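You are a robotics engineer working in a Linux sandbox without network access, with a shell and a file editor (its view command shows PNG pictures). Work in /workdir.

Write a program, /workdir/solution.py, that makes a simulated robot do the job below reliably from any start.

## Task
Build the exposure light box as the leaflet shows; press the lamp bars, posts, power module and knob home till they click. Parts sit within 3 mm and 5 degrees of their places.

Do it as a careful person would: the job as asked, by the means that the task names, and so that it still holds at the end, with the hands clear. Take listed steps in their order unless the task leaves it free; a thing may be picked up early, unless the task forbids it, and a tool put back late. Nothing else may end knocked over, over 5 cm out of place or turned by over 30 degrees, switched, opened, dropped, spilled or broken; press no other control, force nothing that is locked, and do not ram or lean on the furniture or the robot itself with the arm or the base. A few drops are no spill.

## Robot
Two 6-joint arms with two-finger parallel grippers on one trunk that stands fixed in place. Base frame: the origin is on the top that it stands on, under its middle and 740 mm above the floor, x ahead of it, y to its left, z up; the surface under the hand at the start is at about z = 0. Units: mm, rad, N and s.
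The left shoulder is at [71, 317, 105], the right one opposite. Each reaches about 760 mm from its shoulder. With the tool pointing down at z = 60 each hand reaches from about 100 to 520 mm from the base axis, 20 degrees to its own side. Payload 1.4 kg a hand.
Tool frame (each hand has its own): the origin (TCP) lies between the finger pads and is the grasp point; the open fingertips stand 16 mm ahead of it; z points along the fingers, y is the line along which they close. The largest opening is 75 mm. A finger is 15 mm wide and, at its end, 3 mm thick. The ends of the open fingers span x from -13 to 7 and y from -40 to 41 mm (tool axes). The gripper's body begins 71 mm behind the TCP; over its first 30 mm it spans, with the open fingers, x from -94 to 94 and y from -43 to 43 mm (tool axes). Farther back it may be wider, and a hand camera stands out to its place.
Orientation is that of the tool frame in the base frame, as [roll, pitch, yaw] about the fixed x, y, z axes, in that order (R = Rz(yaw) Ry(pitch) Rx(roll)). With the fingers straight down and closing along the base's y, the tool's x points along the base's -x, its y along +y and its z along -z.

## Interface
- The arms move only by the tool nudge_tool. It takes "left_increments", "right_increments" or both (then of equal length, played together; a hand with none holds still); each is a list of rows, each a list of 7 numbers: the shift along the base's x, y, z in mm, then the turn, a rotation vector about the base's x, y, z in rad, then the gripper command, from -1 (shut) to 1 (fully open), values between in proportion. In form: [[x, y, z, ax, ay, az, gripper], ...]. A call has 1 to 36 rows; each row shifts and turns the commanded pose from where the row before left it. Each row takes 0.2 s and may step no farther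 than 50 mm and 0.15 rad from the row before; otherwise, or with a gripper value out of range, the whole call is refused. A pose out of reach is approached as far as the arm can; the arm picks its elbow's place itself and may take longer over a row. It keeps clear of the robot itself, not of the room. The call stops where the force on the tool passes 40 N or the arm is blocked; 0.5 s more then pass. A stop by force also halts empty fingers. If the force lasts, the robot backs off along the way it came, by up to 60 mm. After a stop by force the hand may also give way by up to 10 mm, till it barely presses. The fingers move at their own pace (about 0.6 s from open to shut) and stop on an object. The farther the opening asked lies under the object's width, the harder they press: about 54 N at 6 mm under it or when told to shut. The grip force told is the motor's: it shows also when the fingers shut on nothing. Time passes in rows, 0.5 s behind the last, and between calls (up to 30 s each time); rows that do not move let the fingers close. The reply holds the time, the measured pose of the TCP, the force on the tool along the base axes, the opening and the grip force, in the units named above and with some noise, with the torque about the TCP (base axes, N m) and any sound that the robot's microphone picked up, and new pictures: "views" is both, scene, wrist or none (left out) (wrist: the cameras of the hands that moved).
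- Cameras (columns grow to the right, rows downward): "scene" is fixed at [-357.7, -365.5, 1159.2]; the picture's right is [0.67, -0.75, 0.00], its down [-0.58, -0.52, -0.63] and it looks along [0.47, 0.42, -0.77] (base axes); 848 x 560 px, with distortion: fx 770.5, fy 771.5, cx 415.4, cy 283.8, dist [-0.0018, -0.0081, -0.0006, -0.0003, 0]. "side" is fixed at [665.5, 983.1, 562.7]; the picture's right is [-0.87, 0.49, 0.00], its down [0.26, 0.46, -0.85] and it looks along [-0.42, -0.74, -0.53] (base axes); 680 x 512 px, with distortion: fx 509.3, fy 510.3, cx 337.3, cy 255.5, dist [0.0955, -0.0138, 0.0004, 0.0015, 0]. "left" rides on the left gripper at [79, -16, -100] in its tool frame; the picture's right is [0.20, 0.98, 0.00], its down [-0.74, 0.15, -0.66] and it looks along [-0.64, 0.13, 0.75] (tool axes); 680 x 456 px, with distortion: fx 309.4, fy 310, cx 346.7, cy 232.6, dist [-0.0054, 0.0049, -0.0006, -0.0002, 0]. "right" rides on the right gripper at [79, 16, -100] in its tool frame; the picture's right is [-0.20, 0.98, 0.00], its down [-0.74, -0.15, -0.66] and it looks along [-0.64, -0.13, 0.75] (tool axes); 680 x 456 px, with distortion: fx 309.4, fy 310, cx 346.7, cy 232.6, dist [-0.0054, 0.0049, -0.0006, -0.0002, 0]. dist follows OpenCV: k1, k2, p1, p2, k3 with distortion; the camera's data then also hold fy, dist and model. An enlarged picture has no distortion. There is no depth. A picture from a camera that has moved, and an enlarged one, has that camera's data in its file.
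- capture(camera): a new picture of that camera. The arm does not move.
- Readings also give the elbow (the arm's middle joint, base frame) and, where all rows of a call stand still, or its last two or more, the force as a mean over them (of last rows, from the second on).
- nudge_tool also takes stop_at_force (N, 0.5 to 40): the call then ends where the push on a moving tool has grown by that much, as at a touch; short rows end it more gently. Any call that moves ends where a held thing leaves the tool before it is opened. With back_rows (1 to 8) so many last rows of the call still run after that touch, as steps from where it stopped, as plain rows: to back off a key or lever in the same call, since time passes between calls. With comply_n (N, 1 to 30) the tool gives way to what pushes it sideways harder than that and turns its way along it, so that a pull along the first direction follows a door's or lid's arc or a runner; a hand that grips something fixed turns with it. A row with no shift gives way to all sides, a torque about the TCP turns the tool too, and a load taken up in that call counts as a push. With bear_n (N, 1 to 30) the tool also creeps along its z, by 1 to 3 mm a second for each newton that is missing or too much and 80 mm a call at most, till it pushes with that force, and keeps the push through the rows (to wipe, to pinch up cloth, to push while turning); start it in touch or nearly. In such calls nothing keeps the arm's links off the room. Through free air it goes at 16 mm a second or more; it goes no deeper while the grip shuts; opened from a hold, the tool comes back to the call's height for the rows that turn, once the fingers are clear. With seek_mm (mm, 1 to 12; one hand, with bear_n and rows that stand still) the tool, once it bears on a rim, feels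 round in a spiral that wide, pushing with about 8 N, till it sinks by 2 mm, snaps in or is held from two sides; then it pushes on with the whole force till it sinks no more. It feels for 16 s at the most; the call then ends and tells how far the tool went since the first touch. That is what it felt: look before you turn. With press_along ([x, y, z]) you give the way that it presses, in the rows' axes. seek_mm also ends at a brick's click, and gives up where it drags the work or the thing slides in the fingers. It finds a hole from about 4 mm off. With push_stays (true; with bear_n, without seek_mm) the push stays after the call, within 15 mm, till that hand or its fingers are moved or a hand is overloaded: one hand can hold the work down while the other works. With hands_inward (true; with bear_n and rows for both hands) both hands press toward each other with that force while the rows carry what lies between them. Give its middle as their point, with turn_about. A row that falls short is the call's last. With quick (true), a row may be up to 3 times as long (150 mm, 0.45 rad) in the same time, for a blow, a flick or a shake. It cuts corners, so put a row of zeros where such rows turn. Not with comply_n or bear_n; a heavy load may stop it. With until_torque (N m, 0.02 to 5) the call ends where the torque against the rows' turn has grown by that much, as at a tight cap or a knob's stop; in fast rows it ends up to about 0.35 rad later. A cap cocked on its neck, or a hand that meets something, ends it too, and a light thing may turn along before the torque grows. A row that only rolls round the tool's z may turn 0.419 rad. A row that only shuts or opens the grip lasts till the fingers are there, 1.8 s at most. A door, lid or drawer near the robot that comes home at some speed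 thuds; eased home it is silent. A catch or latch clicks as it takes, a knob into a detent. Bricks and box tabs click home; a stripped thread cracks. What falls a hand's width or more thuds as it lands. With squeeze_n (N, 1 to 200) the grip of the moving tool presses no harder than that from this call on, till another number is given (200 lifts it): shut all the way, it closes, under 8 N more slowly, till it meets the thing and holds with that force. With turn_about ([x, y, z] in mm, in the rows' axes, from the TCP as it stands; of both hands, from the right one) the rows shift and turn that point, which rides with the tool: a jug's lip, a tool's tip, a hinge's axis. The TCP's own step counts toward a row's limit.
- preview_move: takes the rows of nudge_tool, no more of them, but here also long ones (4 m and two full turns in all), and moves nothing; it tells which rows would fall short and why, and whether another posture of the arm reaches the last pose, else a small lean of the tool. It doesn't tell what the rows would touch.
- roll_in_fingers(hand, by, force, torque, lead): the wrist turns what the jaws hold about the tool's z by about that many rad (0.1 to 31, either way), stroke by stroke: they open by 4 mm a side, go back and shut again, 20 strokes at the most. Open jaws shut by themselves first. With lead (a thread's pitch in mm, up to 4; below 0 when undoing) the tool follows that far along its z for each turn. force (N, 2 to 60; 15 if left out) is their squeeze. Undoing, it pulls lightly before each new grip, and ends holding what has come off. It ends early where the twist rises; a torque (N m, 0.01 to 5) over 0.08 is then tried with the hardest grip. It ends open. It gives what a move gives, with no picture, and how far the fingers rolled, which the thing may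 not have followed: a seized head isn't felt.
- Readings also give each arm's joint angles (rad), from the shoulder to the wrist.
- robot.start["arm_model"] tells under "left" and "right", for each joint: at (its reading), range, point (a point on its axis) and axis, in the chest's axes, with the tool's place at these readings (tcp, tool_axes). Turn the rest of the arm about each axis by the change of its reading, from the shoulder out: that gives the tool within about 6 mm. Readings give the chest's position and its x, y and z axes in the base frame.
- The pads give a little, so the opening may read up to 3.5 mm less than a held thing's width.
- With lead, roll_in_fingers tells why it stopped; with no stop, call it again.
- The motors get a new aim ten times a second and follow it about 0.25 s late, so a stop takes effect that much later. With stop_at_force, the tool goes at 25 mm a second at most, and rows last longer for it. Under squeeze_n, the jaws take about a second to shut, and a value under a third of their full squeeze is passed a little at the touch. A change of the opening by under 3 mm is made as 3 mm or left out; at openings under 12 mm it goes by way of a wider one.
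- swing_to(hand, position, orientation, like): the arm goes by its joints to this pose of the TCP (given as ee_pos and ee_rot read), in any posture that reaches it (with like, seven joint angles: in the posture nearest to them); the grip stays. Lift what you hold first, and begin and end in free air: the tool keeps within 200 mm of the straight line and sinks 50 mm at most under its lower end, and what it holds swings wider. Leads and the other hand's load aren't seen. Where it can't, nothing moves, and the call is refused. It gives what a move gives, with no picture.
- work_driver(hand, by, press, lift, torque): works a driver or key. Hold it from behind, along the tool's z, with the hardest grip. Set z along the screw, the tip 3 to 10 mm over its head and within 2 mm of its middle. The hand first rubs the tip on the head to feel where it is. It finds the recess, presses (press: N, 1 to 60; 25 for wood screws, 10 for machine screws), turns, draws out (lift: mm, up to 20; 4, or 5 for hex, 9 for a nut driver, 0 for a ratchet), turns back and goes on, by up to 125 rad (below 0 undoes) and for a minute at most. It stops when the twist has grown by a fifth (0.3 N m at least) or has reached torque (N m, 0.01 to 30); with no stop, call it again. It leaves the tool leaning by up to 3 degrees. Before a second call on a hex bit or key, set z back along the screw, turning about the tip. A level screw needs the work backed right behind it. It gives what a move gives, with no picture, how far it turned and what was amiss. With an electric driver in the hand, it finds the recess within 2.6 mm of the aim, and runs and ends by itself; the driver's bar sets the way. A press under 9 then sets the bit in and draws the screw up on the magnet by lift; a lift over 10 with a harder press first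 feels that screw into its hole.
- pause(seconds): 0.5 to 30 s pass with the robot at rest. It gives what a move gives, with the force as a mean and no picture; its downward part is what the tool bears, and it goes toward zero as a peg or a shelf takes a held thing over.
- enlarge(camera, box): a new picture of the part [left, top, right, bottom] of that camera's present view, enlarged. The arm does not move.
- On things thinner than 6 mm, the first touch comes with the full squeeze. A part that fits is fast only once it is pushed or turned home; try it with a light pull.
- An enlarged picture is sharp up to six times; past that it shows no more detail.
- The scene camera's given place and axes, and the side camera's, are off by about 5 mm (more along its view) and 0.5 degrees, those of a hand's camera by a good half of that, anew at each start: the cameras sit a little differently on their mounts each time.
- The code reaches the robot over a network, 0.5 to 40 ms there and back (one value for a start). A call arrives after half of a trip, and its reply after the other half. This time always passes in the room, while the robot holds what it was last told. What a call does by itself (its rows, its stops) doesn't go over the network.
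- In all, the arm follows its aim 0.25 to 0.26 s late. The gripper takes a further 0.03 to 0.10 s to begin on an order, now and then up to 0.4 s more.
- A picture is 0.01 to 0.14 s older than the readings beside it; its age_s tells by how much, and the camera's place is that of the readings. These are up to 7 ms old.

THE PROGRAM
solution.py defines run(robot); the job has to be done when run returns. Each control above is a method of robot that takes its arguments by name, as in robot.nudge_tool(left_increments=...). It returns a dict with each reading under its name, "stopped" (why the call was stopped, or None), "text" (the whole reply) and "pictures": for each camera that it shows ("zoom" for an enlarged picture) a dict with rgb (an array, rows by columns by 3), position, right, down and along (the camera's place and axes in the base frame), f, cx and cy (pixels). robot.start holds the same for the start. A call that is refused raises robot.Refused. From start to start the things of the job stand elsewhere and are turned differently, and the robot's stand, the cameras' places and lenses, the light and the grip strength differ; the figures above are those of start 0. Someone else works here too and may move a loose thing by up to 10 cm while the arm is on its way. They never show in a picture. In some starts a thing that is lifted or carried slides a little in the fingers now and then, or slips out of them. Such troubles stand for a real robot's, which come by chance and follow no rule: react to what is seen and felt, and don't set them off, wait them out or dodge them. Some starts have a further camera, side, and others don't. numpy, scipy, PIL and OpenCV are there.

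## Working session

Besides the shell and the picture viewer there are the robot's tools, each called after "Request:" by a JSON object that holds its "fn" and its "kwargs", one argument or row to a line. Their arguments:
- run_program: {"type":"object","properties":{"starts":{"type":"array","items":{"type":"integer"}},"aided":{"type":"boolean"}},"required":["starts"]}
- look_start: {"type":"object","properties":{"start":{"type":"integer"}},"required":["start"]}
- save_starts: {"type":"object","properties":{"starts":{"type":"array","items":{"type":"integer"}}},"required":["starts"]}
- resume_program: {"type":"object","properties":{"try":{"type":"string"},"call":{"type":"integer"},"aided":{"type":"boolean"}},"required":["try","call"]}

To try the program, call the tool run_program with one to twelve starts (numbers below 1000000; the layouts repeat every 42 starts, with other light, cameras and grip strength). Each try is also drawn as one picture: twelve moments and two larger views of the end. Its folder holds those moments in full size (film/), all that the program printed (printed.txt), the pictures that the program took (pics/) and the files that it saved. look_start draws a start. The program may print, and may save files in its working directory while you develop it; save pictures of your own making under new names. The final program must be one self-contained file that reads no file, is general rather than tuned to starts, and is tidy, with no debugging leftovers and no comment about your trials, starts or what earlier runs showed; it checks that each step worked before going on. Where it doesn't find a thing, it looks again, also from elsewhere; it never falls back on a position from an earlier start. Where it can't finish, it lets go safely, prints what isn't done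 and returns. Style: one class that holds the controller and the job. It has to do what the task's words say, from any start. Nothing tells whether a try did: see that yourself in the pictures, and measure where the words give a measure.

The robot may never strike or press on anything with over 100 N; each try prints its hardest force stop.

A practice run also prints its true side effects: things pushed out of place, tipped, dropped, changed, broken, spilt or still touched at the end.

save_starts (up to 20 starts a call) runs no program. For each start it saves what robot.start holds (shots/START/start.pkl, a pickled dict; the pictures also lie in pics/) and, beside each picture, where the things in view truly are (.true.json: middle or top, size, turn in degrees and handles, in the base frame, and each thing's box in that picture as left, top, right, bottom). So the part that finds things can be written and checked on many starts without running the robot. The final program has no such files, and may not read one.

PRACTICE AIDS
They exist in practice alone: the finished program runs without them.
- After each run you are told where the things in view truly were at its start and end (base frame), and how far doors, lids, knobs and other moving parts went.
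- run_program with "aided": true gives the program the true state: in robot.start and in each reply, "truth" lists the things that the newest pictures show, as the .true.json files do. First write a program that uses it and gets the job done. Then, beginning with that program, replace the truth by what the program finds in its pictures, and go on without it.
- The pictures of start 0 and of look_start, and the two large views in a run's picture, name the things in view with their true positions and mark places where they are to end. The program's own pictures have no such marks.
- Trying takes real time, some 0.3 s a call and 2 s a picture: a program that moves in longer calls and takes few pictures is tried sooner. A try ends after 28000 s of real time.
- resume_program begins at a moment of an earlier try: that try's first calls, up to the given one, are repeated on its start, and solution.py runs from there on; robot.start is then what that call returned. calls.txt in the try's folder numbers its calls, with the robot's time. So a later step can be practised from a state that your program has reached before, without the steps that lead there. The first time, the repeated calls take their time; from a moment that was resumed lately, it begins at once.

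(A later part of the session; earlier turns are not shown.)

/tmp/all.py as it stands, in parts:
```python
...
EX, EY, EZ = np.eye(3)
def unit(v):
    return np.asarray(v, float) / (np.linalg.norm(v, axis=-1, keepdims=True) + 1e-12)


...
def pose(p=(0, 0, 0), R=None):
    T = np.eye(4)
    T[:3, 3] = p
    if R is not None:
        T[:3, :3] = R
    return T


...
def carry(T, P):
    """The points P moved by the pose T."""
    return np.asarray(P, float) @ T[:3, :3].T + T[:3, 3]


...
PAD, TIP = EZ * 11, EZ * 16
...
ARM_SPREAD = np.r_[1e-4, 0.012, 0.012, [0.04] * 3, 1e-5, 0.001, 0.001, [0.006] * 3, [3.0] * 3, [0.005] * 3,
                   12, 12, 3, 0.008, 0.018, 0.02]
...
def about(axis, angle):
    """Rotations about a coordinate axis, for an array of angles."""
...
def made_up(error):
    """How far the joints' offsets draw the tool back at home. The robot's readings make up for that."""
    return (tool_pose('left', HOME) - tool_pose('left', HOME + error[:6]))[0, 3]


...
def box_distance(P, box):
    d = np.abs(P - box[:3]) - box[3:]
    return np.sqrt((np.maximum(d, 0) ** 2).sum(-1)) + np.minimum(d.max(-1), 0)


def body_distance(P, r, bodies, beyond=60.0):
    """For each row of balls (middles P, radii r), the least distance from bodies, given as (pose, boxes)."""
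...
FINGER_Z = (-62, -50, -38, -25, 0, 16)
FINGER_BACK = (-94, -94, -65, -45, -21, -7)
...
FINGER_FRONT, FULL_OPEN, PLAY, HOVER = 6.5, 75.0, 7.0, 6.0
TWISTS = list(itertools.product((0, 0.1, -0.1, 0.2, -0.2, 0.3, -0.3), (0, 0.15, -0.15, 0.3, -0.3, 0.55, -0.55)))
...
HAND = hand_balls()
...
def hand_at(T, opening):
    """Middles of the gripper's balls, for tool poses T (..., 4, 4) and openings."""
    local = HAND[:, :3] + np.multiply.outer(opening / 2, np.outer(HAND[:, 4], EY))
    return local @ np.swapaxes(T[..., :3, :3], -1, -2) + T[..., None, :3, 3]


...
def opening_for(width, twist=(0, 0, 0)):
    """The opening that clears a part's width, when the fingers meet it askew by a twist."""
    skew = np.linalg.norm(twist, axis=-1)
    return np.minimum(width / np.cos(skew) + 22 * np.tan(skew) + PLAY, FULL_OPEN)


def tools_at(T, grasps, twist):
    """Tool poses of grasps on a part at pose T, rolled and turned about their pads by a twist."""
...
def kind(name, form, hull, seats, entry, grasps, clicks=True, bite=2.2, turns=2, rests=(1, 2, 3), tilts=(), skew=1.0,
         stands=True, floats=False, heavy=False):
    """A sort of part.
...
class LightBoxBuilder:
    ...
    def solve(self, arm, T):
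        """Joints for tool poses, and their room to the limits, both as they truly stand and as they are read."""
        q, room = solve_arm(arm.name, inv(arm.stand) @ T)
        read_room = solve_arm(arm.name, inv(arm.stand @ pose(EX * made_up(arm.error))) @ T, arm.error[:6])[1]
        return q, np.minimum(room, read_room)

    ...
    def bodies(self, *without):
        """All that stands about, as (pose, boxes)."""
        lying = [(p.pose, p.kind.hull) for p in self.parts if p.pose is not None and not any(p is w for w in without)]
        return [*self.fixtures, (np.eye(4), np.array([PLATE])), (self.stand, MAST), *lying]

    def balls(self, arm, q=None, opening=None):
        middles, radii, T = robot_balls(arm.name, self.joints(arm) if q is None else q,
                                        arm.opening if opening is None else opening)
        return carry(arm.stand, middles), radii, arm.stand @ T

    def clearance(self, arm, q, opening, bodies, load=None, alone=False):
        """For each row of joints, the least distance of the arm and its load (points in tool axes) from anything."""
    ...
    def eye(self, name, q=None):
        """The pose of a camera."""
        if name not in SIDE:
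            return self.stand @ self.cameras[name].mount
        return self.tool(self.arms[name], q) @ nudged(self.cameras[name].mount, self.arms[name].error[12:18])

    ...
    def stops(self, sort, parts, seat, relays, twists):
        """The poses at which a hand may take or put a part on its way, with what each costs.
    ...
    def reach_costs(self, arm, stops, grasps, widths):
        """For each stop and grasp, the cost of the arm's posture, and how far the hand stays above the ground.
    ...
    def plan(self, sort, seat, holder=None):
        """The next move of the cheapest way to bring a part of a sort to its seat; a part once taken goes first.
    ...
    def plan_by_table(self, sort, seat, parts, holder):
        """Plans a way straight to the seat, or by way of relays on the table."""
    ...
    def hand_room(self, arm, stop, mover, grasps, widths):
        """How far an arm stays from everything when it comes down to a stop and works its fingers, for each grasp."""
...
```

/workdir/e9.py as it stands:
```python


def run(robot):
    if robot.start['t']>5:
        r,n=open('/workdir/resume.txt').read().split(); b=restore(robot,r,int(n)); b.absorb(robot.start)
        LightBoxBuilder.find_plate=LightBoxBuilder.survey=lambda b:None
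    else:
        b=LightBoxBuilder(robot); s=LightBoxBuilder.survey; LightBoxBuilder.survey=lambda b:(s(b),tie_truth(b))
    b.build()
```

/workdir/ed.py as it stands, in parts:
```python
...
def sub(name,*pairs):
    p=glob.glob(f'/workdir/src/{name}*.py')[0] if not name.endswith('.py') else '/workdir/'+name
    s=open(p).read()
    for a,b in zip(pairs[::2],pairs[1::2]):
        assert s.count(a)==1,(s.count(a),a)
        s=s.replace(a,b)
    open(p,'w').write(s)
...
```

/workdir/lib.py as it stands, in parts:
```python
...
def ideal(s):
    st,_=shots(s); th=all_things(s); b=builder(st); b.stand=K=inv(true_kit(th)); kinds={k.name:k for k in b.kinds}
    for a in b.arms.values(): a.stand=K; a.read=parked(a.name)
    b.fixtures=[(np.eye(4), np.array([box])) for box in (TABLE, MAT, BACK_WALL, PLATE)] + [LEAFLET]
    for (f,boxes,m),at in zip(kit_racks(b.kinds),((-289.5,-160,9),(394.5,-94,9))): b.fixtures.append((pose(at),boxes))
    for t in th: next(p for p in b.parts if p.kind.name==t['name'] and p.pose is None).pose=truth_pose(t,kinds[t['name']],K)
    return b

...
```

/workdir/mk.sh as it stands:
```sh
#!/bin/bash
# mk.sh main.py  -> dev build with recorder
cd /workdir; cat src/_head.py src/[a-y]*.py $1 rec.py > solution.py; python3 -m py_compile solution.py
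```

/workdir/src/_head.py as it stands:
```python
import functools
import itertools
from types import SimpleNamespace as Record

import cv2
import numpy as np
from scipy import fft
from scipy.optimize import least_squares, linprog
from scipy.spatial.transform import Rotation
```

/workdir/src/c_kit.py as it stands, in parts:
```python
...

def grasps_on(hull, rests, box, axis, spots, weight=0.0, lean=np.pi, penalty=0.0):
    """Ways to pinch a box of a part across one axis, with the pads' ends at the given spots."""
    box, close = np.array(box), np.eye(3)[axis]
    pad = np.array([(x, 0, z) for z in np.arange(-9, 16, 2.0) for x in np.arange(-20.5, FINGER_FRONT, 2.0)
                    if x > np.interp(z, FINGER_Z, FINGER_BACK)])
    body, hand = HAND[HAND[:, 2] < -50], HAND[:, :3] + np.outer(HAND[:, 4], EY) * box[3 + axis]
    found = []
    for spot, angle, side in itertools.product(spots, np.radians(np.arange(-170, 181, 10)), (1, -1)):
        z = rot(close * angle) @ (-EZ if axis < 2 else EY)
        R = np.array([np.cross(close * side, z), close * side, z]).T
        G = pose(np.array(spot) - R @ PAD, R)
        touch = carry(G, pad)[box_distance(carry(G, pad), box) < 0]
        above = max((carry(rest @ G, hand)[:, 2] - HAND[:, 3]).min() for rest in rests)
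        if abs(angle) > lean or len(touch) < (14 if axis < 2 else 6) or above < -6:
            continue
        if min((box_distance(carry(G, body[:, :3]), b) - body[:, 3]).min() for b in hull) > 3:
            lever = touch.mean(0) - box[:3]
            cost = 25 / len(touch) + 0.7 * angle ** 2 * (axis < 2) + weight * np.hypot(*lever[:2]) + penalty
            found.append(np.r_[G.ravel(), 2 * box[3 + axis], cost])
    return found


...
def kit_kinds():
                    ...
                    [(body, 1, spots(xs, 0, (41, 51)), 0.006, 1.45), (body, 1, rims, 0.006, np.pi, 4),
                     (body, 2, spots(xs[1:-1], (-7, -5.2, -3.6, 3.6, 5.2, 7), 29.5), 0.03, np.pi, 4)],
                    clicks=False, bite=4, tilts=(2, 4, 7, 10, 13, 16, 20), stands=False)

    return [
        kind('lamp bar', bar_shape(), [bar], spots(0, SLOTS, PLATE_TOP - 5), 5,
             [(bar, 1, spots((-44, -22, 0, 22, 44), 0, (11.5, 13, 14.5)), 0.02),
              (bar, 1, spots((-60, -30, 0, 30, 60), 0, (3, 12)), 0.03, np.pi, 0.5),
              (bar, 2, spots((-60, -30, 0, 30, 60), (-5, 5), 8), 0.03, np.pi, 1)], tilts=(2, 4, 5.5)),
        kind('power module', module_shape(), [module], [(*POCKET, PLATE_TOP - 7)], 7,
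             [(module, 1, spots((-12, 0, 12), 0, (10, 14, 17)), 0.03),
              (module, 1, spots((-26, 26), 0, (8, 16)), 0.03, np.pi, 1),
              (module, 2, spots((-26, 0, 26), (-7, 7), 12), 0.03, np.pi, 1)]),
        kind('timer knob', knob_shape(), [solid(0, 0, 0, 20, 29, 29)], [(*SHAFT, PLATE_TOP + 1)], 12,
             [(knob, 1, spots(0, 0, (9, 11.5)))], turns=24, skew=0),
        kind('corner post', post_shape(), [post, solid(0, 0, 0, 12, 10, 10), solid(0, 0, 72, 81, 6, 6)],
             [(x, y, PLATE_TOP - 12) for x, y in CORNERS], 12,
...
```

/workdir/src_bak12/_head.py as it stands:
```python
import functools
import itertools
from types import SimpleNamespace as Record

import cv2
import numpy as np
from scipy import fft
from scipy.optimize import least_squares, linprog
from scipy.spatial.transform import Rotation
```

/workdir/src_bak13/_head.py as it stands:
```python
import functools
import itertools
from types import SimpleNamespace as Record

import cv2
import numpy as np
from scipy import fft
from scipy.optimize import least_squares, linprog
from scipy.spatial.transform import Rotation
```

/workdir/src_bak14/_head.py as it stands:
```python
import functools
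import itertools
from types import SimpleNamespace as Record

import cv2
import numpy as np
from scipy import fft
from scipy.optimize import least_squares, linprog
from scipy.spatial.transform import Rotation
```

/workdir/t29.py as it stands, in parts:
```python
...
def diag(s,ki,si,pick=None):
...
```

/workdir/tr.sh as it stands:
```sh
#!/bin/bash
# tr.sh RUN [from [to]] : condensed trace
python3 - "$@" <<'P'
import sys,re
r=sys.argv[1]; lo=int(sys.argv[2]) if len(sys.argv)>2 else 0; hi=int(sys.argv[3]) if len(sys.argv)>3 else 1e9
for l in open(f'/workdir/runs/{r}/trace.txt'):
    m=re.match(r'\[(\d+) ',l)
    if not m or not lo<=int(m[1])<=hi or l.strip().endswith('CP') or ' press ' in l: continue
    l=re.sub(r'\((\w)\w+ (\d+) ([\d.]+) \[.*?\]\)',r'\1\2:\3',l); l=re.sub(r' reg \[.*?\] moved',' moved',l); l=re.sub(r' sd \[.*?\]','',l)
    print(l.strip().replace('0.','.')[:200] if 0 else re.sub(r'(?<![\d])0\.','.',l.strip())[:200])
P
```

```bash
cd /workdir && cat > t82.py <<'EOF'
from lib import *
import time
for hide in ((3,),(2,),(2,3)):
    b=ideal(39); k=b.kinds[0]
    bars=[p for p in b.parts if p.kind is k]; far=max(bars,key=lambda p:p.pose[0,3] if p.pose is not None else -1e9)
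    for p,s in zip([p for p in bars if p is not far],k.seats): p.pose=p.seat=s
    posts=sorted([p for p in b.parts if p.kind.name=='corner post'],key=lambda p:p.pose[1,3])
    for i in hide: posts[i].pose=None
    t=time.time(); print(hide); m=b.plan_by_table(k,k.seats[3],[far],None); print(time.time()-t)
EOF
python3 t82.py; sed -n 1,175p src/r_fit.py
```

```text
(3,)
5.777413368225098
(2,)
5.390668630599976
(2, 3)
5.318843126296997

    # ------------------------------------------------------------ fitting

    def hover(self, arm, stop):
        """Holds the part just over its seat, and measures it there till it is where it was taken to be."""
        part = arm.part
        for _ in range(3):
            self.settle(arm, shifted(stop.pose, EZ * HOVER) @ inv(arm.hold), (0.7, 0.4))
            before = part.pose
            self.sight_hold(arm)
            if np.abs(carry(before, part.kind.sole) - carry(part.pose, part.kind.sole)).max() < 1.5:
                break

    def enter(self, arm, stop, loose):
        """Sets the held part lightly on the mouth of its seat, again and again till it sinks in.

        A loose grip lets a part that has to come aslant lie flat there.
        """
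        part, sort, trim, seen = arm.part, arm.part.kind, np.zeros(3), 0
        sunk = lambda: (carry(stop.pose, sort.sole) - carry(part.pose, sort.sole))[:, 2].min()
        self.come_over(arm, stop.pose @ inv(arm.hold), 25)
        self.watch(self.other(arm), part)
        self.sight_hold(arm)
        for attempt in range(10):
            if attempt >= seen:
                self.hover(arm, stop)
                seen = attempt + 4 * (sort.clicks and not loose)
            aim = shifted(stop.pose, np.r_[self.random.normal(size=2) * 0.1 * attempt, 0])
            T = shifted(aim, trim) @ inv(arm.hold)
            self.settle(arm, shifted(T, EZ * HOVER), (0.3,))
            self.straight(arm, shifted(T, -EZ * (sort.bite + 3)), 3, force=0)
            trim += 0.3 * np.clip(aim[:3, 3] - part.pose[:3, 3], -2, 2) * (1, 1, 0)
            trace('land', attempt, told(motion(stop.pose, part.pose)), sunk(), arm.force)
            if loose:
                self.fingers(arm, 0, squeeze_n=4)
                self.follow(arm, [true_joints(arm.goal, arm.error)] * 4, force=2.5)
                trace('  loose', told(motion(stop.pose, part.pose)), sunk())
            elif not sort.clicks:
                self.sight_hold(arm)
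                trace('  seen', told(motion(stop.pose, part.pose)), sunk())
            if sunk() > sort.bite:
                return
            if loose:
                self.bear(arm, 0)
                self.fingers(arm, 0, squeeze_n=200)
            self.straight(arm, shifted(T, EZ * (HOVER + 6 * (not sort.clicks))), 10, rest=0, force=0)
        raise RuntimeError(f'the {sort.name} does not go into its seat')

    def lower(self, arm, seat, force):
        """Takes a part that has entered its seat down to the bottom; once it is well in, with a light grip."""
        part = arm.part
        begin, way = pose(part.pose[:3, 3], seat[:3, :3]) @ inv(arm.hold), part.pose[2, 3] - seat[2, 3] + 1
        for top, bottom in ((0, 18), (18, way)) if way > 20 else ((0, way),):
            if top:
                self.fingers(arm, 0, squeeze_n=5)
            depths = np.linspace(top, bottom, int(abs(bottom - top) / 8) + 2)
            q = self.solve(arm, np.array([self.eased(arm, shifted(begin, -EZ * d)) for d in depths]))[0]
            self.follow(arm, paced(arm.name, [q[0] if top else self.joints(arm), *q], 5), force=force)
            trace('lowered', told(motion(seat, part.pose)), arm.force, arm.opening)
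        if way > 20 and part.pose[2, 3] - seat[2, 3] > 4:
            self.unbind(arm, seat)

    def unbind(self, arm, seat):
        """Frees a wall that leans and binds in its slots: the fingers part, and one rights it till it slides home."""
        self.bear(arm, 0)
        tool, across, slack = self.tool(arm), seat[:3, 1], 2 * PLAY
        self.fingers(arm, arm.width + slack, 4, squeeze_n=200)
        shift = across @ (seat[:3, 3] - carry(tool, TIP)) + np.sign(across @ tool[:3, 2]) * (slack / 2 - 1)
        self.straight(arm, shifted(tool, across * shift), 2, force=0)
        trace('unbind', shift, arm.opening, arm.force, self.heard)

    def press(self, arm):
        """Pushes down ever harder, as far as the arm can, till a click is heard. Tells whether it was."""
        q = self.joints(arm)
        for force in np.unique(np.minimum(np.arange(8, 37, 4), 0.31 / np.abs(press_lead(q)).max())):
            if 'snap' in self.heard:
                break
            try:
                self.follow(arm, [q] * 3, rest=2, force=force)
            except RuntimeError as trouble:
                print(f'Pressing no harder: {trouble}')
                break
            trace('  press', force, told(motion(self.tool(arm, q), self.tool(arm))), arm.force, self.heard)
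        self.follow(arm, [q] * 5, force=1)
        return 'snap' in self.heard

    def centre(self, arm, seat):
        """Sets a part that has play in its seat down anew till it lies in the middle."""
        trim = np.zeros(3)
        for _ in range(5):
            miss = (arm.part.pose - seat)[:3, 3] * (1, 1, 0)
            trace('centre', miss)
            if np.linalg.norm(miss) < 0.8:
                break
            trim -= 0.6 * miss.clip(-2, 2)
            T = shifted(seat, trim) @ inv(arm.hold)
            self.straight(arm, shifted(T, EZ * 4), 3, rest=0, force=0)
            self.straight(arm, shifted(T, -EZ * 1.5), 3, force=0)

    def tamp(self, part):
        """Presses a part that lies in its seat home with shut fingertips. Tells whether it clicked."""
        arm, _ = self.poke(part, [(carry(part.pose, EZ * (part.kind.skin[:, 2].max() + 8)), -EZ * 11)])
        clicked = self.press(arm)
        self.bear(arm, 0)
        self.rise(arm, 30, 8)
        return clicked

    def insert(self, arm, stop):
        """Fits the held part into its seat, lets go, and checks that it sits there."""
        part, sort, self.heard = arm.part, arm.part.kind, ''
        loose = sort.clicks and stop.pose[2, 2] < np.cos(0.05)
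        self.enter(arm, stop, loose)
        if sort.floats:
            self.lower(arm, stop.seat, 0)
            self.centre(arm, stop.seat)
        elif not loose:
            self.lower(arm, stop.seat, 1)
            if sort.clicks:
                self.press(arm)
        self.release(arm, stop.seat)
        fit, clicked = self.sight(arm, part, learn=True), 'snap' in self.heard
        trace('SEATED', sort.name, clicked, told(motion(stop.seat, fit.pose)))
        if convincing(fit) and lies_in(sort, fit.pose, stop.seat):
            part.pose = fit.pose
        elif not (sort.clicks and clicked):
            self.rise(arm, 20)
            self.relocate(arm, part, self.tool(arm))
        home = lies_in(sort, part.pose, stop.seat)
        if sort.clicks:
            home = clicked or home and self.tamp(part)
        if not home:
            raise RuntimeError(f'the {sort.name} did not go home')
        part.pose = part.seat = stop.seat
```

```bash
cd /workdir && grep -h "plan corner post" runs/03[3-7]_*/trace.txt | awk 'gsub(/left|right/,"&")>=4' | cut -c1-230 | head -8; grep -H "lay aside" runs/0[23]*/trace.txt | cut -c1-200 | head -20
```

```text
runs/030_start86/trace.txt:[1543 t2416] lay aside 0 [ 580.33 -246.36    0.  ] [0. 0. 1.]
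runs/030_start86/trace.txt:[2058 t2913] lay aside 0 [ 422.95 -380.      0.  ] [0. 0. 1.]
```

```bash
cd /workdir && grep -H "plan corner post" runs/0*/trace.txt | awk '{n=gsub(/left|right/,"&")} n>=4' | cut -c1-260 | tail -8; grep -h "plan corner post" runs/037_start84/trace.txt | head -3; grep -c "plan air" runs/03[3-7]*/trace.txt | tr '\n' ' '
cat > t82.py <<'EOF'
from lib import *
import time
b=ideal(39); k=b.kinds[0]
bars=[p for p in b.parts if p.kind is k]; far=max(bars,key=lambda p:p.pose[0,3] if p.pose is not None else -1e9)
for p,s in zip([p for p in bars if p is not far],k.seats): p.pose=p.seat=s
posts=sorted([p for p in b.parts if p.kind.name=='corner post'],key=lambda p:p.pose[1,3])
arm=b.arms['right']
for i in (3,2,1):
  posts[i].pose=None; print('hide',i)
  for stop in b.stops(k,[far],k.seats[0],[],TWISTS[:7])[::2]:
    if stop.part is None: continue
    reach,clear=b.reach_costs(arm,[stop],k.grasps,k.widths)
    ok=(reach[0]<np.inf)&(clear[0]>0.3)
    if ok.any():
        c=b.hand_room(arm,stop,far,k.grasps[ok],k.widths[ok]); i=np.flatnonzero(ok)[c.argmax()]
        T=tools_at(stop.pose,k.grasps[i][None],stop.twist)
        P,r,_=b.balls(arm,b.solve(arm,T)[0],23.)
        print(stop.twist,ok.sum(),c.max().round(1),clear[0][i].round(1),carry(k.grasps[i],PAD),[round(float(body_distance(P[:,:len(HAND)],r[:len(HAND)],[B])[0]),1) for B in b.bodies(far)][:10])
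EOF
python3 t82.py
```

```text
runs/028_start63/trace.txt:[740 t1636] plan corner post 8.19 [(right [189.0 -153.0 19.0] 20 2.5 [0 0 0]) (right [10.0 -189.0 9.0] 70 10.7 4) (left [10.0 -189.0 9.0] 20 36.1 4) (left [-105.0 80.0 33.0] 20 28.7 0.0)]
runs/028_start63/trace.txt:[743 t1646] plan corner post 8.24 [(right [190.0 -153.0 19.0] 20 2.5 [0 0 0]) (right [-10.0 -208.0 9.0] 70 7.1 4) (left [-10.0 -208.0 9.0] 20 34.2 4) (left [-105.0 80.0 33.0] 20 28.7 0.0)]
runs/028_start63/trace.txt:[856 t1824] plan corner post 7.64 [(right [318.0 31.0 33.0] 40 1.6 [0 0 0]) (right [600.0 40.0 0.0] 50 17.1 4) (right [600.0 40.0 0.0] 30 32.9 4) (right [105.0 80.0 33.0] 30 20.9 0.0)]
runs/028_start63/trace.txt:[859 t1835] plan corner post 7.76 [(right [317.0 31.0 33.0] 30 2.2 [0 0 0]) (right [561.0 21.0 0.0] 60 9.6 4) (right [561.0 21.0 0.0] 30 26.7 4) (right [105.0 80.0 33.0] 30 20.9 0.0)]
runs/028_start65/trace.txt:[685 t1302] plan corner post 7.57 [(left [227.0 -89.0 18.0] 30 2.5 [0 0 0]) (left [-443.0 -304.0 0.0] 60 9.6 4) (left [-443.0 -304.0 0.0] 20 43.4 4) (left [-105.0 80.0 33.0] 20 28.7 0.0)]
runs/028_start65/trace.txt:[688 t1311] plan corner post 7.83 [(left [228.0 -88.0 18.0] 30 1.6 [0 0 0]) (left [-580.0 -304.0 0.0] 60 9.6 4) (left [-580.0 -304.0 0.0] 20 43.4 4) (left [-105.0 80.0 33.0] 20 28.7 0.0)]
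runs/030_start67/trace.txt:[530 t863] plan corner post 9.43 [(right [283.0 -118.0 17.0] 23 5.4 [0 0 0]) (right [482.0 40.0 0.0] 60 9.6 4) (left [482.0 40.0 0.0] 50 24.9 4) (left [-105.0 80.0 33.0] 50 32.7 0.0)]
runs/030_start67/trace.txt:[535 t877] plan corner post 9.38 [(right [282.0 -118.0 17.0] 23 5.9 [0 0 0]) (right [462.0 40.0 0.0] 60 9.6 4) (left [462.0 40.0 0.0] 50 17.5 4) (left [-105.0 80.0 33.0] 50 32.7 0.0)]
[394 t593] plan corner post 1.13 [(left [394.0 -178.0 11.0] 30 19.5 [0 0 0]) (left [-105.0 80.0 33.0] 30 20.9 0.0)]
[398 t602] plan corner post 1.13 [(left [396.0 -178.0 10.0] 30 19.1 [0 0 0]) (left [-105.0 80.0 33.0] 30 20.9 0.0)]
[413 t620] plan corner post 0.39 [(left [-105.0 80.0 33.0] 30 20.3 0.0)]
runs/035_start131/trace.txt:0 runs/035_start149/trace.txt:0 runs/035_start152/trace.txt:1 runs/035_start155/trace.txt:0 runs/035_start171/trace.txt:0 runs/035_start47/trace.txt:0 runs/036_start108/trace.txt:0 runs/036_start109/trace.txt:0 runs/036_start111/trace.txt:0 runs/036_start84/trace.txt:7 runs/036_start85/trace.txt:0 runs/036_start95/trace.txt:0 runs/037_start126/trace.txt:0 runs/037_start133/trace.txt:0 runs/037_start138/trace.txt:0 runs/037_start139/trace.txt:0 runs/037_start151/trace.txt:0 runs/037_start84/trace.txt:0 hide 3
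[0 0 0] 1 -17.6 4.4 [-60.   0.  12.] [4.4, -3.6, 60.0, 60.0, 60.0, 60.0, -17.6, 60.0, 60.0, 60.0]
[ 0.    0.   -0.15] 4 -17.1 5.4 [-44.   0.  13.] [5.4, -2.6, 60.0, 60.0, 60.0, 60.0, -16.6, 60.0, 60.0, 60.0]
[ 0.   0.  -0.3] 4 -18.5 3.9 [-44.    0.   11.5] [3.9, -4.1, 60.0, 60.0, 60.0, 60.0, -18.1, 60.0, 60.0, 60.0]
[ 0.    0.   -0.55] 4 -10.6 3.9 [-44.    0.   11.5] [3.9, -4.1, 60.0, 60.0, 60.0, 60.0, -9.7, 60.0, 60.0, 60.0]
hide 2
[0 0 0] 1 -17.6 4.4 [-60.   0.  12.] [4.4, -3.6, 60.0, 60.0, 60.0, 60.0, -17.6, 60.0, 60.0, 60.0]
[ 0.    0.   -0.15] 4 -15.1 6.9 [-44.    0.   14.5] [6.9, -1.1, 60.0, 60.0, 60.0, 60.0, -15.1, 60.0, 60.0, 60.0]
[ 0.   0.  -0.3] 4 -15.1 6.9 [-44.    0.   14.5] [6.9, -1.1, 60.0, 60.0, 60.0, 60.0, -15.1, 60.0, 60.0, 60.0]
[ 0.    0.   -0.55] 4 -10.6 3.9 [-44.    0.   11.5] [3.9, -4.1, 60.0, 60.0, 60.0, 60.0, -9.7, 60.0, 60.0, 60.0]
hide 1
[0 0 0] 1 -17.6 4.4 [-60.   0.  12.] [4.4, -3.6, 60.0, 60.0, 60.0, 60.0, -17.6, 60.0, 60.0, 60.0]
[ 0.    0.   -0.15] 4 -15.1 6.9 [-44.    0.   14.5] [6.9, -1.1, 60.0, 60.0, 60.0, 60.0, -15.1, 60.0, 60.0, 60.0]
[ 0.   0.  -0.3] 4 -15.1 6.9 [-44.    0.   14.5] [6.9, -1.1, 60.0, 60.0, 60.0, 60.0, -15.1, 60.0, 60.0, 60.0]
[ 0.    0.   -0.55] 4 -10.6 3.9 [-44.    0.   11.5] [3.9, -4.1, 60.0, 60.0, 60.0, 60.0, -9.7, 60.0, 60.0, 60.0]
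```

```bash
cd /workdir && cat > t83.py <<'EOF'
from lib import *
import time,sys
b=ideal(39); k=b.kinds[0]; print([(k.name,len(k.grasps)) for k in b.kinds])
bars=[p for p in b.parts if p.kind is k]; far=max(bars,key=lambda p:p.pose[0,3] if p.pose is not None else -1e9)
for p,s in zip([p for p in bars if p is not far],k.seats): p.pose=p.seat=s
posts=sorted([p for p in b.parts if p.kind.name=='corner post'],key=lambda p:p.pose[1,3])
for i in sys.argv[1:]: posts[int(i)].pose=None
arm=b.arms['right']; rng=np.random.default_rng(0); N=300000
X=rng.uniform((-73,6,-1.2,-.4,-1.0),(-20,15,-.4,.4,1.0),(N,5))
R=about(1,X[:,2])@np.diag([-1.,1,-1]); G=np.tile(np.eye(4),(N,1,1)); G[:,:3,:3]=R; G[:,:3,3]=np.c_[X[:,0],0*X[:,0],X[:,1]]-R@PAD
T=far.pose@G; pads=T[:,:3]@np.r_[PAD,1]
roll=Rotation.from_rotvec(X[:,3:4]*unit(np.cross(T[:,:3,1],EZ))).as_matrix()
T[:,:3,:3]=about(2,X[:,4])@roll@T[:,:3,:3]; T[:,:3,3]=pads-T[:,:3,:3]@PAD
q,room=b.solve(arm,T); ok=room>0.04; X,G,T,q,room=X[ok],G[ok],T[ok],q[ok],room[ok]
op=opening_for(16,np.c_[X[:,3],0*X[:,3],X[:,4]])
ok=(hand_at(T,op)[...,2]-HAND[:,3]).min(1)>1; X,G,T,q,room,op=X[ok],G[ok],T[ok],q[ok],room[ok],op[ok]
c=np.concatenate([b.clearance(arm,q[i:i+2000],op[i:i+2000],b.bodies(far),alone=True) for i in range(0,len(q),2000)])
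pad = np.array([(x, 0, z) for z in np.arange(-9, 16, 2.0) for x in np.arange(-20.5, FINGER_FRONT, 2.0) if x > np.interp(z, FINGER_Z, FINGER_BACK)])
touch=np.array([(box_distance(carry(g,pad),k.hull[0])<0).sum() for g in G])
print(len(c),(c>0.3).sum())
for lo in np.arange(-1,1,.1):
    m=(X[:,4]>lo)&(X[:,4]<lo+.1)&(touch>=14)
    if m.any():
        j=np.where(m,c,-99).argmax(); P,r,_=b.balls(arm,q[j][None],op[j]); n=len(HAND)
        print(round(lo,1),(c[m]>.3).sum(),c[j].round(1),X[j],touch[j],room[j].round(2),'cam',P[0,n-2:n].mean(0).round(),[round(float(body_distance(P[:,:n],r[:n],[B])[0])) for B in b.bodies(far) if body_distance(P[:,:n],r[:n],[B])[0]<59])
EOF
python3 t83.py; python3 t83.py 2 3
```

```text
[('lamp bar', 1212), ('power module', 734), ('timer knob', 144), ('corner post', 220), ('long wall', 824), ('short wall', 884), ('glass top', 526), ('pressure lid', 162)]
3967 119
-1.0 0 -7.8 [-66.21  14.35  -0.79   0.11  -0.9 ] 21 0.09 cam [337.  -8.  37.] [3, 9, 25, 27, -8, -7]
-0.9 0 -6.0 [-69.53  14.79  -0.74   0.18  -0.81] 19 0.17 cam [341. -26.  44.] [2, 15, 22, 20, -6, -1]
-0.8 0 -0.1 [-72.63  13.7   -0.75   0.16  -0.71] 16 0.22 cam [344. -41.  42.] [2, 14, 17, 47, 8, 0, 3]
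-0.7 5 2.4 [-72.52  14.08  -0.69   0.18  -0.66] 17 0.05 cam [350. -49.  51.] [2, 22, 17, 38, 3, 5, 11]
-0.6 3 1.5 [-68.33  14.98  -0.75   0.08  -0.57] 19 0.12 cam [355. -55.  43.] [6, 16, 8, 30, 2, 4, 3]
-0.5 0 -1.7 [-72.7   12.67  -0.74  -0.15  -0.44] 19 0.09 cam [360. -68.  43.] [2, 14, 7, 17, -2, 1, 2]
-0.4 0 -4.9 [-69.2   14.21  -0.81  -0.26  -0.36] 21 0.34 cam [367. -75.  34.] [2, 3, -2, 9, -5, -2, 4]
-0.3 0 -8.1 [-69.63  14.8   -0.78   0.24  -0.28] 19 0.12 cam [384. -91.  39.] [3, 9, -5, 47, -8, -7, 11, 30]
-0.2 0 -5.9 [-64.11  14.4   -0.82   0.08  -0.1 ] 23 0.14 cam [ 403. -100.   33.] [6, 5, -6, 41, -5, -3, 9, 46]
-0.1 0 -1.2 [-67.38  12.13  -0.73  -0.12  -0.03] 31 0.04 cam [ 408. -104.   44.] [3, 16, 2, 40, -1, -1, 1, 53]
-0.0 0 -1.7 [-63.4   13.11  -0.74  -0.21   0.02] 28 0.14 cam [ 413. -103.   42.] [2, 12, -2, 43, -1, 0, -1, 57]
0.1 5 1.1 [-59.72  14.46  -0.85  -0.07   0.19] 24 0.07 cam [ 442. -114.   28.] [6, 1, 1, 44, 4, 21, 14]
0.2 44 4.1 [-65.45  14.89  -0.77  -0.19   0.29] 21 0.06 cam [ 450. -120.   40.] [4, 11, 12, 40, 12, 27, 10]
0.3 31 4.0 [-70.04  14.1   -0.81  -0.15   0.31] 21 0.1 cam [ 453. -126.   34.] [4, 6, 12, 36, 14, 22, 13]
0.4 23 3.1 [-69.83  13.88  -0.83  -0.17   0.43] 22 0.06 cam [ 470. -128.   30.] [3, 6, 28, 45, 31, 22, 15]
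0.5 8 2.2 [-67.56  14.81  -0.85  -0.24   0.5 ] 20 0.14 cam [ 482. -127.   28.] [2, 13, 32, 55, 44, 22, 14]
[('lamp bar', 1212), ('power module', 734), ('timer knob', 144), ('corner post', 220), ('long wall', 824), ('short wall', 884), ('glass top', 526), ('pressure lid', 162)]
3967 211
-1.0 0 -6.8 [-62.24  13.84  -0.78   0.16  -0.91] 28 0.09 cam [339.  -5.  38.] [1, 9, 23, -7]
-0.9 0 -1.5 [-69.53  14.79  -0.74   0.18  -0.81] 19 0.17 cam [341. -26.  44.] [2, 15, 22, -1]
-0.8 1 2.1 [-72.63  13.7   -0.75   0.16  -0.71] 16 0.22 cam [344. -41.  42.] [2, 14, 17, 47, 3]
-0.7 12 3.2 [-70.02  14.88  -0.74   0.05  -0.61] 17 0.08 cam [351. -50.  44.] [6, 18, 13, 36, 3]
-0.6 22 3.0 [-66.05  14.33  -0.75   0.1   -0.52] 23 0.09 cam [360. -59.  43.] [5, 16, 5, 25, 3]
-0.5 19 6.2 [-71.93  14.12  -0.73  -0.01  -0.42] 19 0.08 cam [365. -73.  45.] [6, 18, 6, 10, 9]
-0.4 31 4.7 [-69.33  13.52  -0.73  -0.07  -0.4 ] 24 0.05 cam [367. -72.  45.] [5, 17, 6, 11, 8]
-0.3 13 3.0 [-69.85  13.99  -0.71  -0.2   -0.29] 21 0.04 cam [374. -80.  47.] [3, 16, 11, 58, 3, 17]
-0.2 0 -1.9 [-64.16  11.71  -0.74  -0.18  -0.2 ] 36 0.09 cam [387. -86.  42.] [1, 13, 0, 53, -2, 26]
-0.1 1 1.0 [-60.27  14.86  -0.67  -0.39  -0.  ] 21 0.07 cam [405. -93.  52.] [1, 15, 6, 51, 1, 46]
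-0.0 0 0.2 [-62.5   13.89  -0.71  -0.25   0.03] 26 0.08 cam [ 414. -101.   47.] [3, 16, 2, 45, 0, 56]
0.1 5 1.1 [-59.72  14.46  -0.85  -0.07   0.19] 24 0.07 cam [ 442. -114.   28.] [6, 1, 1, 44, 4]
0.2 45 4.1 [-65.45  14.89  -0.77  -0.19   0.29] 21 0.06 cam [ 450. -120.   40.] [4, 11, 12, 40, 12]
0.3 31 4.0 [-70.04  14.1   -0.81  -0.15   0.31] 21 0.1 cam [ 453. -126.   34.] [4, 6, 12, 36, 14]
0.4 23 3.1 [-69.83  13.88  -0.83  -0.17   0.43] 22 0.06 cam [ 470. -128.   30.] [3, 6, 28, 45, 31]
0.5 8 2.2 [-67.56  14.81  -0.85  -0.24   0.5 ] 20 0.14 cam [ 482. -127.   28.] [2, 13, 32, 55, 44]
```

```bash
cd /workdir && nproc; free -g | head -2; cat ed.py; cat t63.py; python3 t63.py 2>&1 | tail -30
```

```text
2
               total        used        free      shared  buff/cache   available
Mem:               3           0           3           0           0           3
import glob
def sub(name,*pairs):
    p=glob.glob(f'/workdir/src/{name}*.py')[0] if not name.endswith('.py') else '/workdir/'+name
    s=open(p).read()
    for a,b in zip(pairs[::2],pairs[1::2]):
        assert s.count(a)==1,(s.count(a),a)
        s=s.replace(a,b)
    open(p,'w').write(s)
def method(name,meth,text):
    """replace a whole def (method or function)"""
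    import re
    p=glob.glob(f'/workdir/src/{name}*.py')[0]; s=open(p).read()
    m=re.search(r'^( *)def %s\(.*?(?=\n+(?:\1(?:def |# ---|@)|\S)|\n*\Z)'%meth,s,re.S|re.M); assert m,meth
    open(p,'w').write(s[:m.start()]+text.strip('\n')+s[m.end():])
# jumps of things far from both hands
from lib import *
import sys
for run in sys.argv[1:]:
    run=run.replace('runs/','')
    try: L=logged(run)
    except Exception as e: continue
    prev=None; out=[]; pos={h:None for h in SIDE}
    for n in sorted(L):
        r=L[n][3]; th=r.get('truth')
        if 'left_ee_pos' in r: old,pos=pos,{h:np.array(r[h+'_ee_pos']) for h in SIDE}
        if not th: continue
        if prev:
            for name in {t['name'] for t in th}:
                A=[t for t in prev if t['name']==name]; B=[t for t in th if t['name']==name]
                d=lambda a,b:np.linalg.norm(np.subtract(a['centre'],b['centre']))
                gone=[a for a in A if min([d(a,b) for b in B])>6]; new=[b for b in B if not A or min([d(a,b) for a in A])>6]
                for a in gone:
                    for b in new:
                        near=min(np.linalg.norm(np.array(a['centre'])-p) for p in old.values() if p is not None)
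                        if d(a,b)<130 and abs(a['centre'][2]-b['centre'][2])<10 and a['centre'][2]<50 and near>70: out.append((n,name,a['centre'],b['centre'],round(near)))
        prev=th
    print(run,len(L),out,flush=True)
```

```bash
cd /workdir && python3 - <<'EOF'
from ed import *
sub('c_kit',"def grasps_on(hull, rests, box, axis, spots, weight=0.0, lean=np.pi, penalty=0.0):\n    \"\"\"Ways to pinch a box of a part across one axis, with the pads' ends at the given spots.\"\"\"",
"def grasps_on(hull, rests, box, axis, spots, weight=0.0, lean=np.pi, penalty=0.0, step=10):\n    \"\"\"Ways to pinch a box of a part across one axis, with the pads' ends at the given spots, leant step by step.\"\"\"",
"np.radians(np.arange(-170, 181, 10))","np.radians(np.arange(step - 180, 181, step))",
"""              (bar, 2, spots((-60, -30, 0, 30, 60), (-5, 5), 8), 0.03, np.pi, 1)], tilts""",
"""              (bar, 1, spots((-60, -65, -70), 0, 14.5), 0.03, 1.0, 1.5, 2.5),
              (bar, 2, spots((-60, -30, 0, 30, 60), (-5, 5), 8), 0.03, np.pi, 1)], tilts""")
EOF
cat > t84.py <<'EOF'
# far bar of layout 39 under perturbations of the arm's stand and of the bar
from lib import *
import time,lib
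b=ideal(39); k=b.kinds[0]; print(len(k.grasps)); rng=np.random.default_rng(0)
bars=[p for p in b.parts if p.kind is k]; far=max(bars,key=lambda p:p.pose[0,3] if p.pose is not None else -1e9)
for p,s in zip([p for p in bars if p is not far],k.seats): p.pose=p.seat=s
arm=b.arms['right']; K=b.stand
for i in range(14):
    arm.error=rng.normal(size=24)*ARM_SPREAD*0.8*(i>0); arm.error[6:12]=0
    t=time.time(); print(i,round(made_up(arm.error),1),end=' '); m=b.plan(k,k.seats[3]); print('   ',round(time.time()-t),m and carry(m.grasp,PAD))
EOF
python3 t84.py
```

```text
1423
0 0.0 plan lamp bar 22.48 [(right [512.0 82.0 0.0] 48 1.7 [-0.2 0 0.3]) (right [226.0 -342.0 0.0] 48 6.9 4.1) (right [226.0 -342.0 0.0] 0 7.8 4.1) (right [0.0 -54.0 33.0] 0 2.8 0.0)]
    4 [-65.    0.   14.5]
1 -8.7 plan lamp bar 22.85 [(right [512.0 82.0 0.0] 48 1.7 [-0.2 0 0.3]) (right [246.0 -170.0 9.0] 48 6.9 3.9) (right [246.0 -170.0 9.0] 0 7.8 3.9) (right [0.0 -54.0 33.0] 0 2.8 0.0)]
    4 [-65.    0.   14.5]
2 -8.7 plan lamp bar 22.83 [(right [512.0 82.0 0.0] 48 1.7 [-0.2 0 0.3]) (right [207.0 -132.0 9.0] 48 6.9 3.9) (right [207.0 -132.0 9.0] 0 7.8 3.9) (right [0.0 -54.0 33.0] 0 2.8 0.0)]
    4 [-65.    0.   14.5]
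3 -6.2 plan lamp bar 22.62 [(right [512.0 82.0 0.0] 48 1.7 [-0.2 0 0.3]) (right [226.0 -151.0 9.0] 48 6.9 3.9) (right [226.0 -151.0 9.0] 0 7.8 3.9) (right [0.0 -54.0 33.0] 0 2.8 0.0)]
    4 [-65.    0.   14.5]
4 -13.6 plan lamp bar 23.02 [(right [512.0 82.0 0.0] 48 1.7 [-0.2 0 0.3]) (right [89.0 -189.0 9.0] 48 6.9 3.8) (right [89.0 -189.0 9.0] 0 7.8 3.8) (right [0.0 -54.0 33.0] 0 2.8 0.0)]
    3 [-70.    0.   14.5]
5 -11.0 plan lamp bar 22.94 [(right [512.0 82.0 0.0] 48 1.7 [-0.2 0 0.3]) (right [226.0 -208.0 9.0] 48 6.9 3.9) (right [226.0 -208.0 9.0] 0 7.8 3.9) (right [0.0 -54.0 33.0] 0 2.8 0.0)]
    4 [-65.    0.   14.5]
6 -4.8 plan lamp bar 22.38 [(right [512.0 82.0 0.0] 48 1.7 [-0.2 0 0.3]) (right [89.0 -189.0 9.0] 48 6.9 3.8) (right [89.0 -189.0 9.0] 0 7.8 3.8) (right [0.0 -54.0 33.0] 0 2.8 0.0)]
    4 [-65.    0.   14.5]
7 2.6 plan lamp bar 22.44 [(right [512.0 82.0 0.0] 48 1.7 [-0.2 0 0.3]) (right [266.0 -170.0 9.0] 48 6.9 4.0) (right [266.0 -170.0 9.0] 0 7.8 4.0) (right [0.0 -54.0 33.0] 0 2.8 0.0)]
    4 [-65.    0.   14.5]
8 12.0 plan lamp bar 22.51 [(right [512.0 82.0 0.0] 48 1.7 [-0.2 0 0.3]) (right [226.0 -323.0 0.0] 48 6.9 4.1) (right [226.0 -323.0 0.0] 0 7.8 4.1) (right [0.0 -54.0 33.0] 0 2.8 0.0)]
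    3 [-65.    0.   14.5]
9 21.6 plan lamp bar 22.48 [(right [512.0 82.0 0.0] 48 1.7 [-0.2 0 0.3]) (right [148.0 -265.0 0.0] 48 6.9 3.9) (right [148.0 -265.0 0.0] 0 7.8 3.9) (right [0.0 -54.0 33.0] 0 2.8 0.0)]
    4 [-65.    0.   14.5]
10 -1.9 plan lamp bar 22.45 [(right [512.0 82.0 0.0] 48 1.7 [-0.2 0 0.3]) (right [266.0 -151.0 9.0] 48 6.9 3.9) (right [266.0 -151.0 9.0] 0 7.8 3.9) (right [0.0 -54.0 33.0] 0 2.8 0.0)]
    3 [-65.    0.   14.5]
11 -2.8 plan lamp bar 22.51 [(right [512.0 82.0 0.0] 48 1.7 [-0.2 0 0.3]) (right [187.0 -151.0 9.0] 48 6.9 3.8) (right [187.0 -151.0 9.0] 0 7.8 3.8) (right [0.0 -54.0 33.0] 0 2.8 0.0)]
    4 [-65.    0.   14.5]
12 -13.7 plan lamp bar 23.32 [(right [512.0 82.0 0.0] 48 1.7 [-0.2 0 0.3]) (right [187.0 -189.0 9.0] 48 3.5 3.9) (right [187.0 -189.0 9.0] 0 7.8 3.9) (right [0.0 -54.0 33.0] 0 2.8 0.0)]
    4 [-70.    0.   14.5]
13 3.7 plan lamp bar 22.4 [(right [512.0 82.0 0.0] 48 1.7 [-0.2 0 0.3]) (right [266.0 -208.0 9.0] 48 6.9 4.0) (right [266.0 -208.0 9.0] 0 7.8 4.0) (right [0.0 -54.0 33.0] 0 2.8 0.0)]
    4 [-65.    0.   14.5]
```

```bash
cd /workdir && ./mk.sh e9.py; cat tq.sh; cat t74.py
```

```text
#!/bin/bash
# tq.sh RUN [from [to]] : short trace
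./tr.sh "$@" | grep -vE "^\[[0-9]+ t[0-9]+\] (sight|scan|left|right|scene|side|at grasp|lowered)" | sed -E 's/ t[0-9]+\]/]/; s/np.int64//g; s/\.0\b//g' | cut -c1-${W:-175}
import glob,re
for f in sorted(glob.glob('runs/0[23]*/trace.txt')):
    L=open(f).read().splitlines(); cur=None
    for l in L:
        m=re.search(r'plan (long|short) wall \S+ \[\((\w+) \[(\S+) (\S+) (\S+)\] (\d+) \S+ ([\d.]+)\)\]$',l)
        if m:
            cur=[f[5:-10],m[1],m[2],m[4],'lean',m[6],'tilt',round((float(m[7])-.5)/25*57.3)] if float(m[7])>0 else None
        elif cur and 'seen [' in l: seen=l.split('seen')[1]
        elif cur and 'lowered' in l:
            v=re.search(r'lowered \[(.*?)\] \[(.*?)\] (\S+)',l); a=v[1].split(); cur+=['|',a[1],a[2],a[3],'F',v[2].split()[2],'op',v[3]]
        elif cur and ('SEATED' in l or 'MISHAP' in l):
            print(*cur,'=>',l.split('] ',1)[1][:60] if 'MISHAP' in l else l.split('[')[2].split()[2]); cur=None
```

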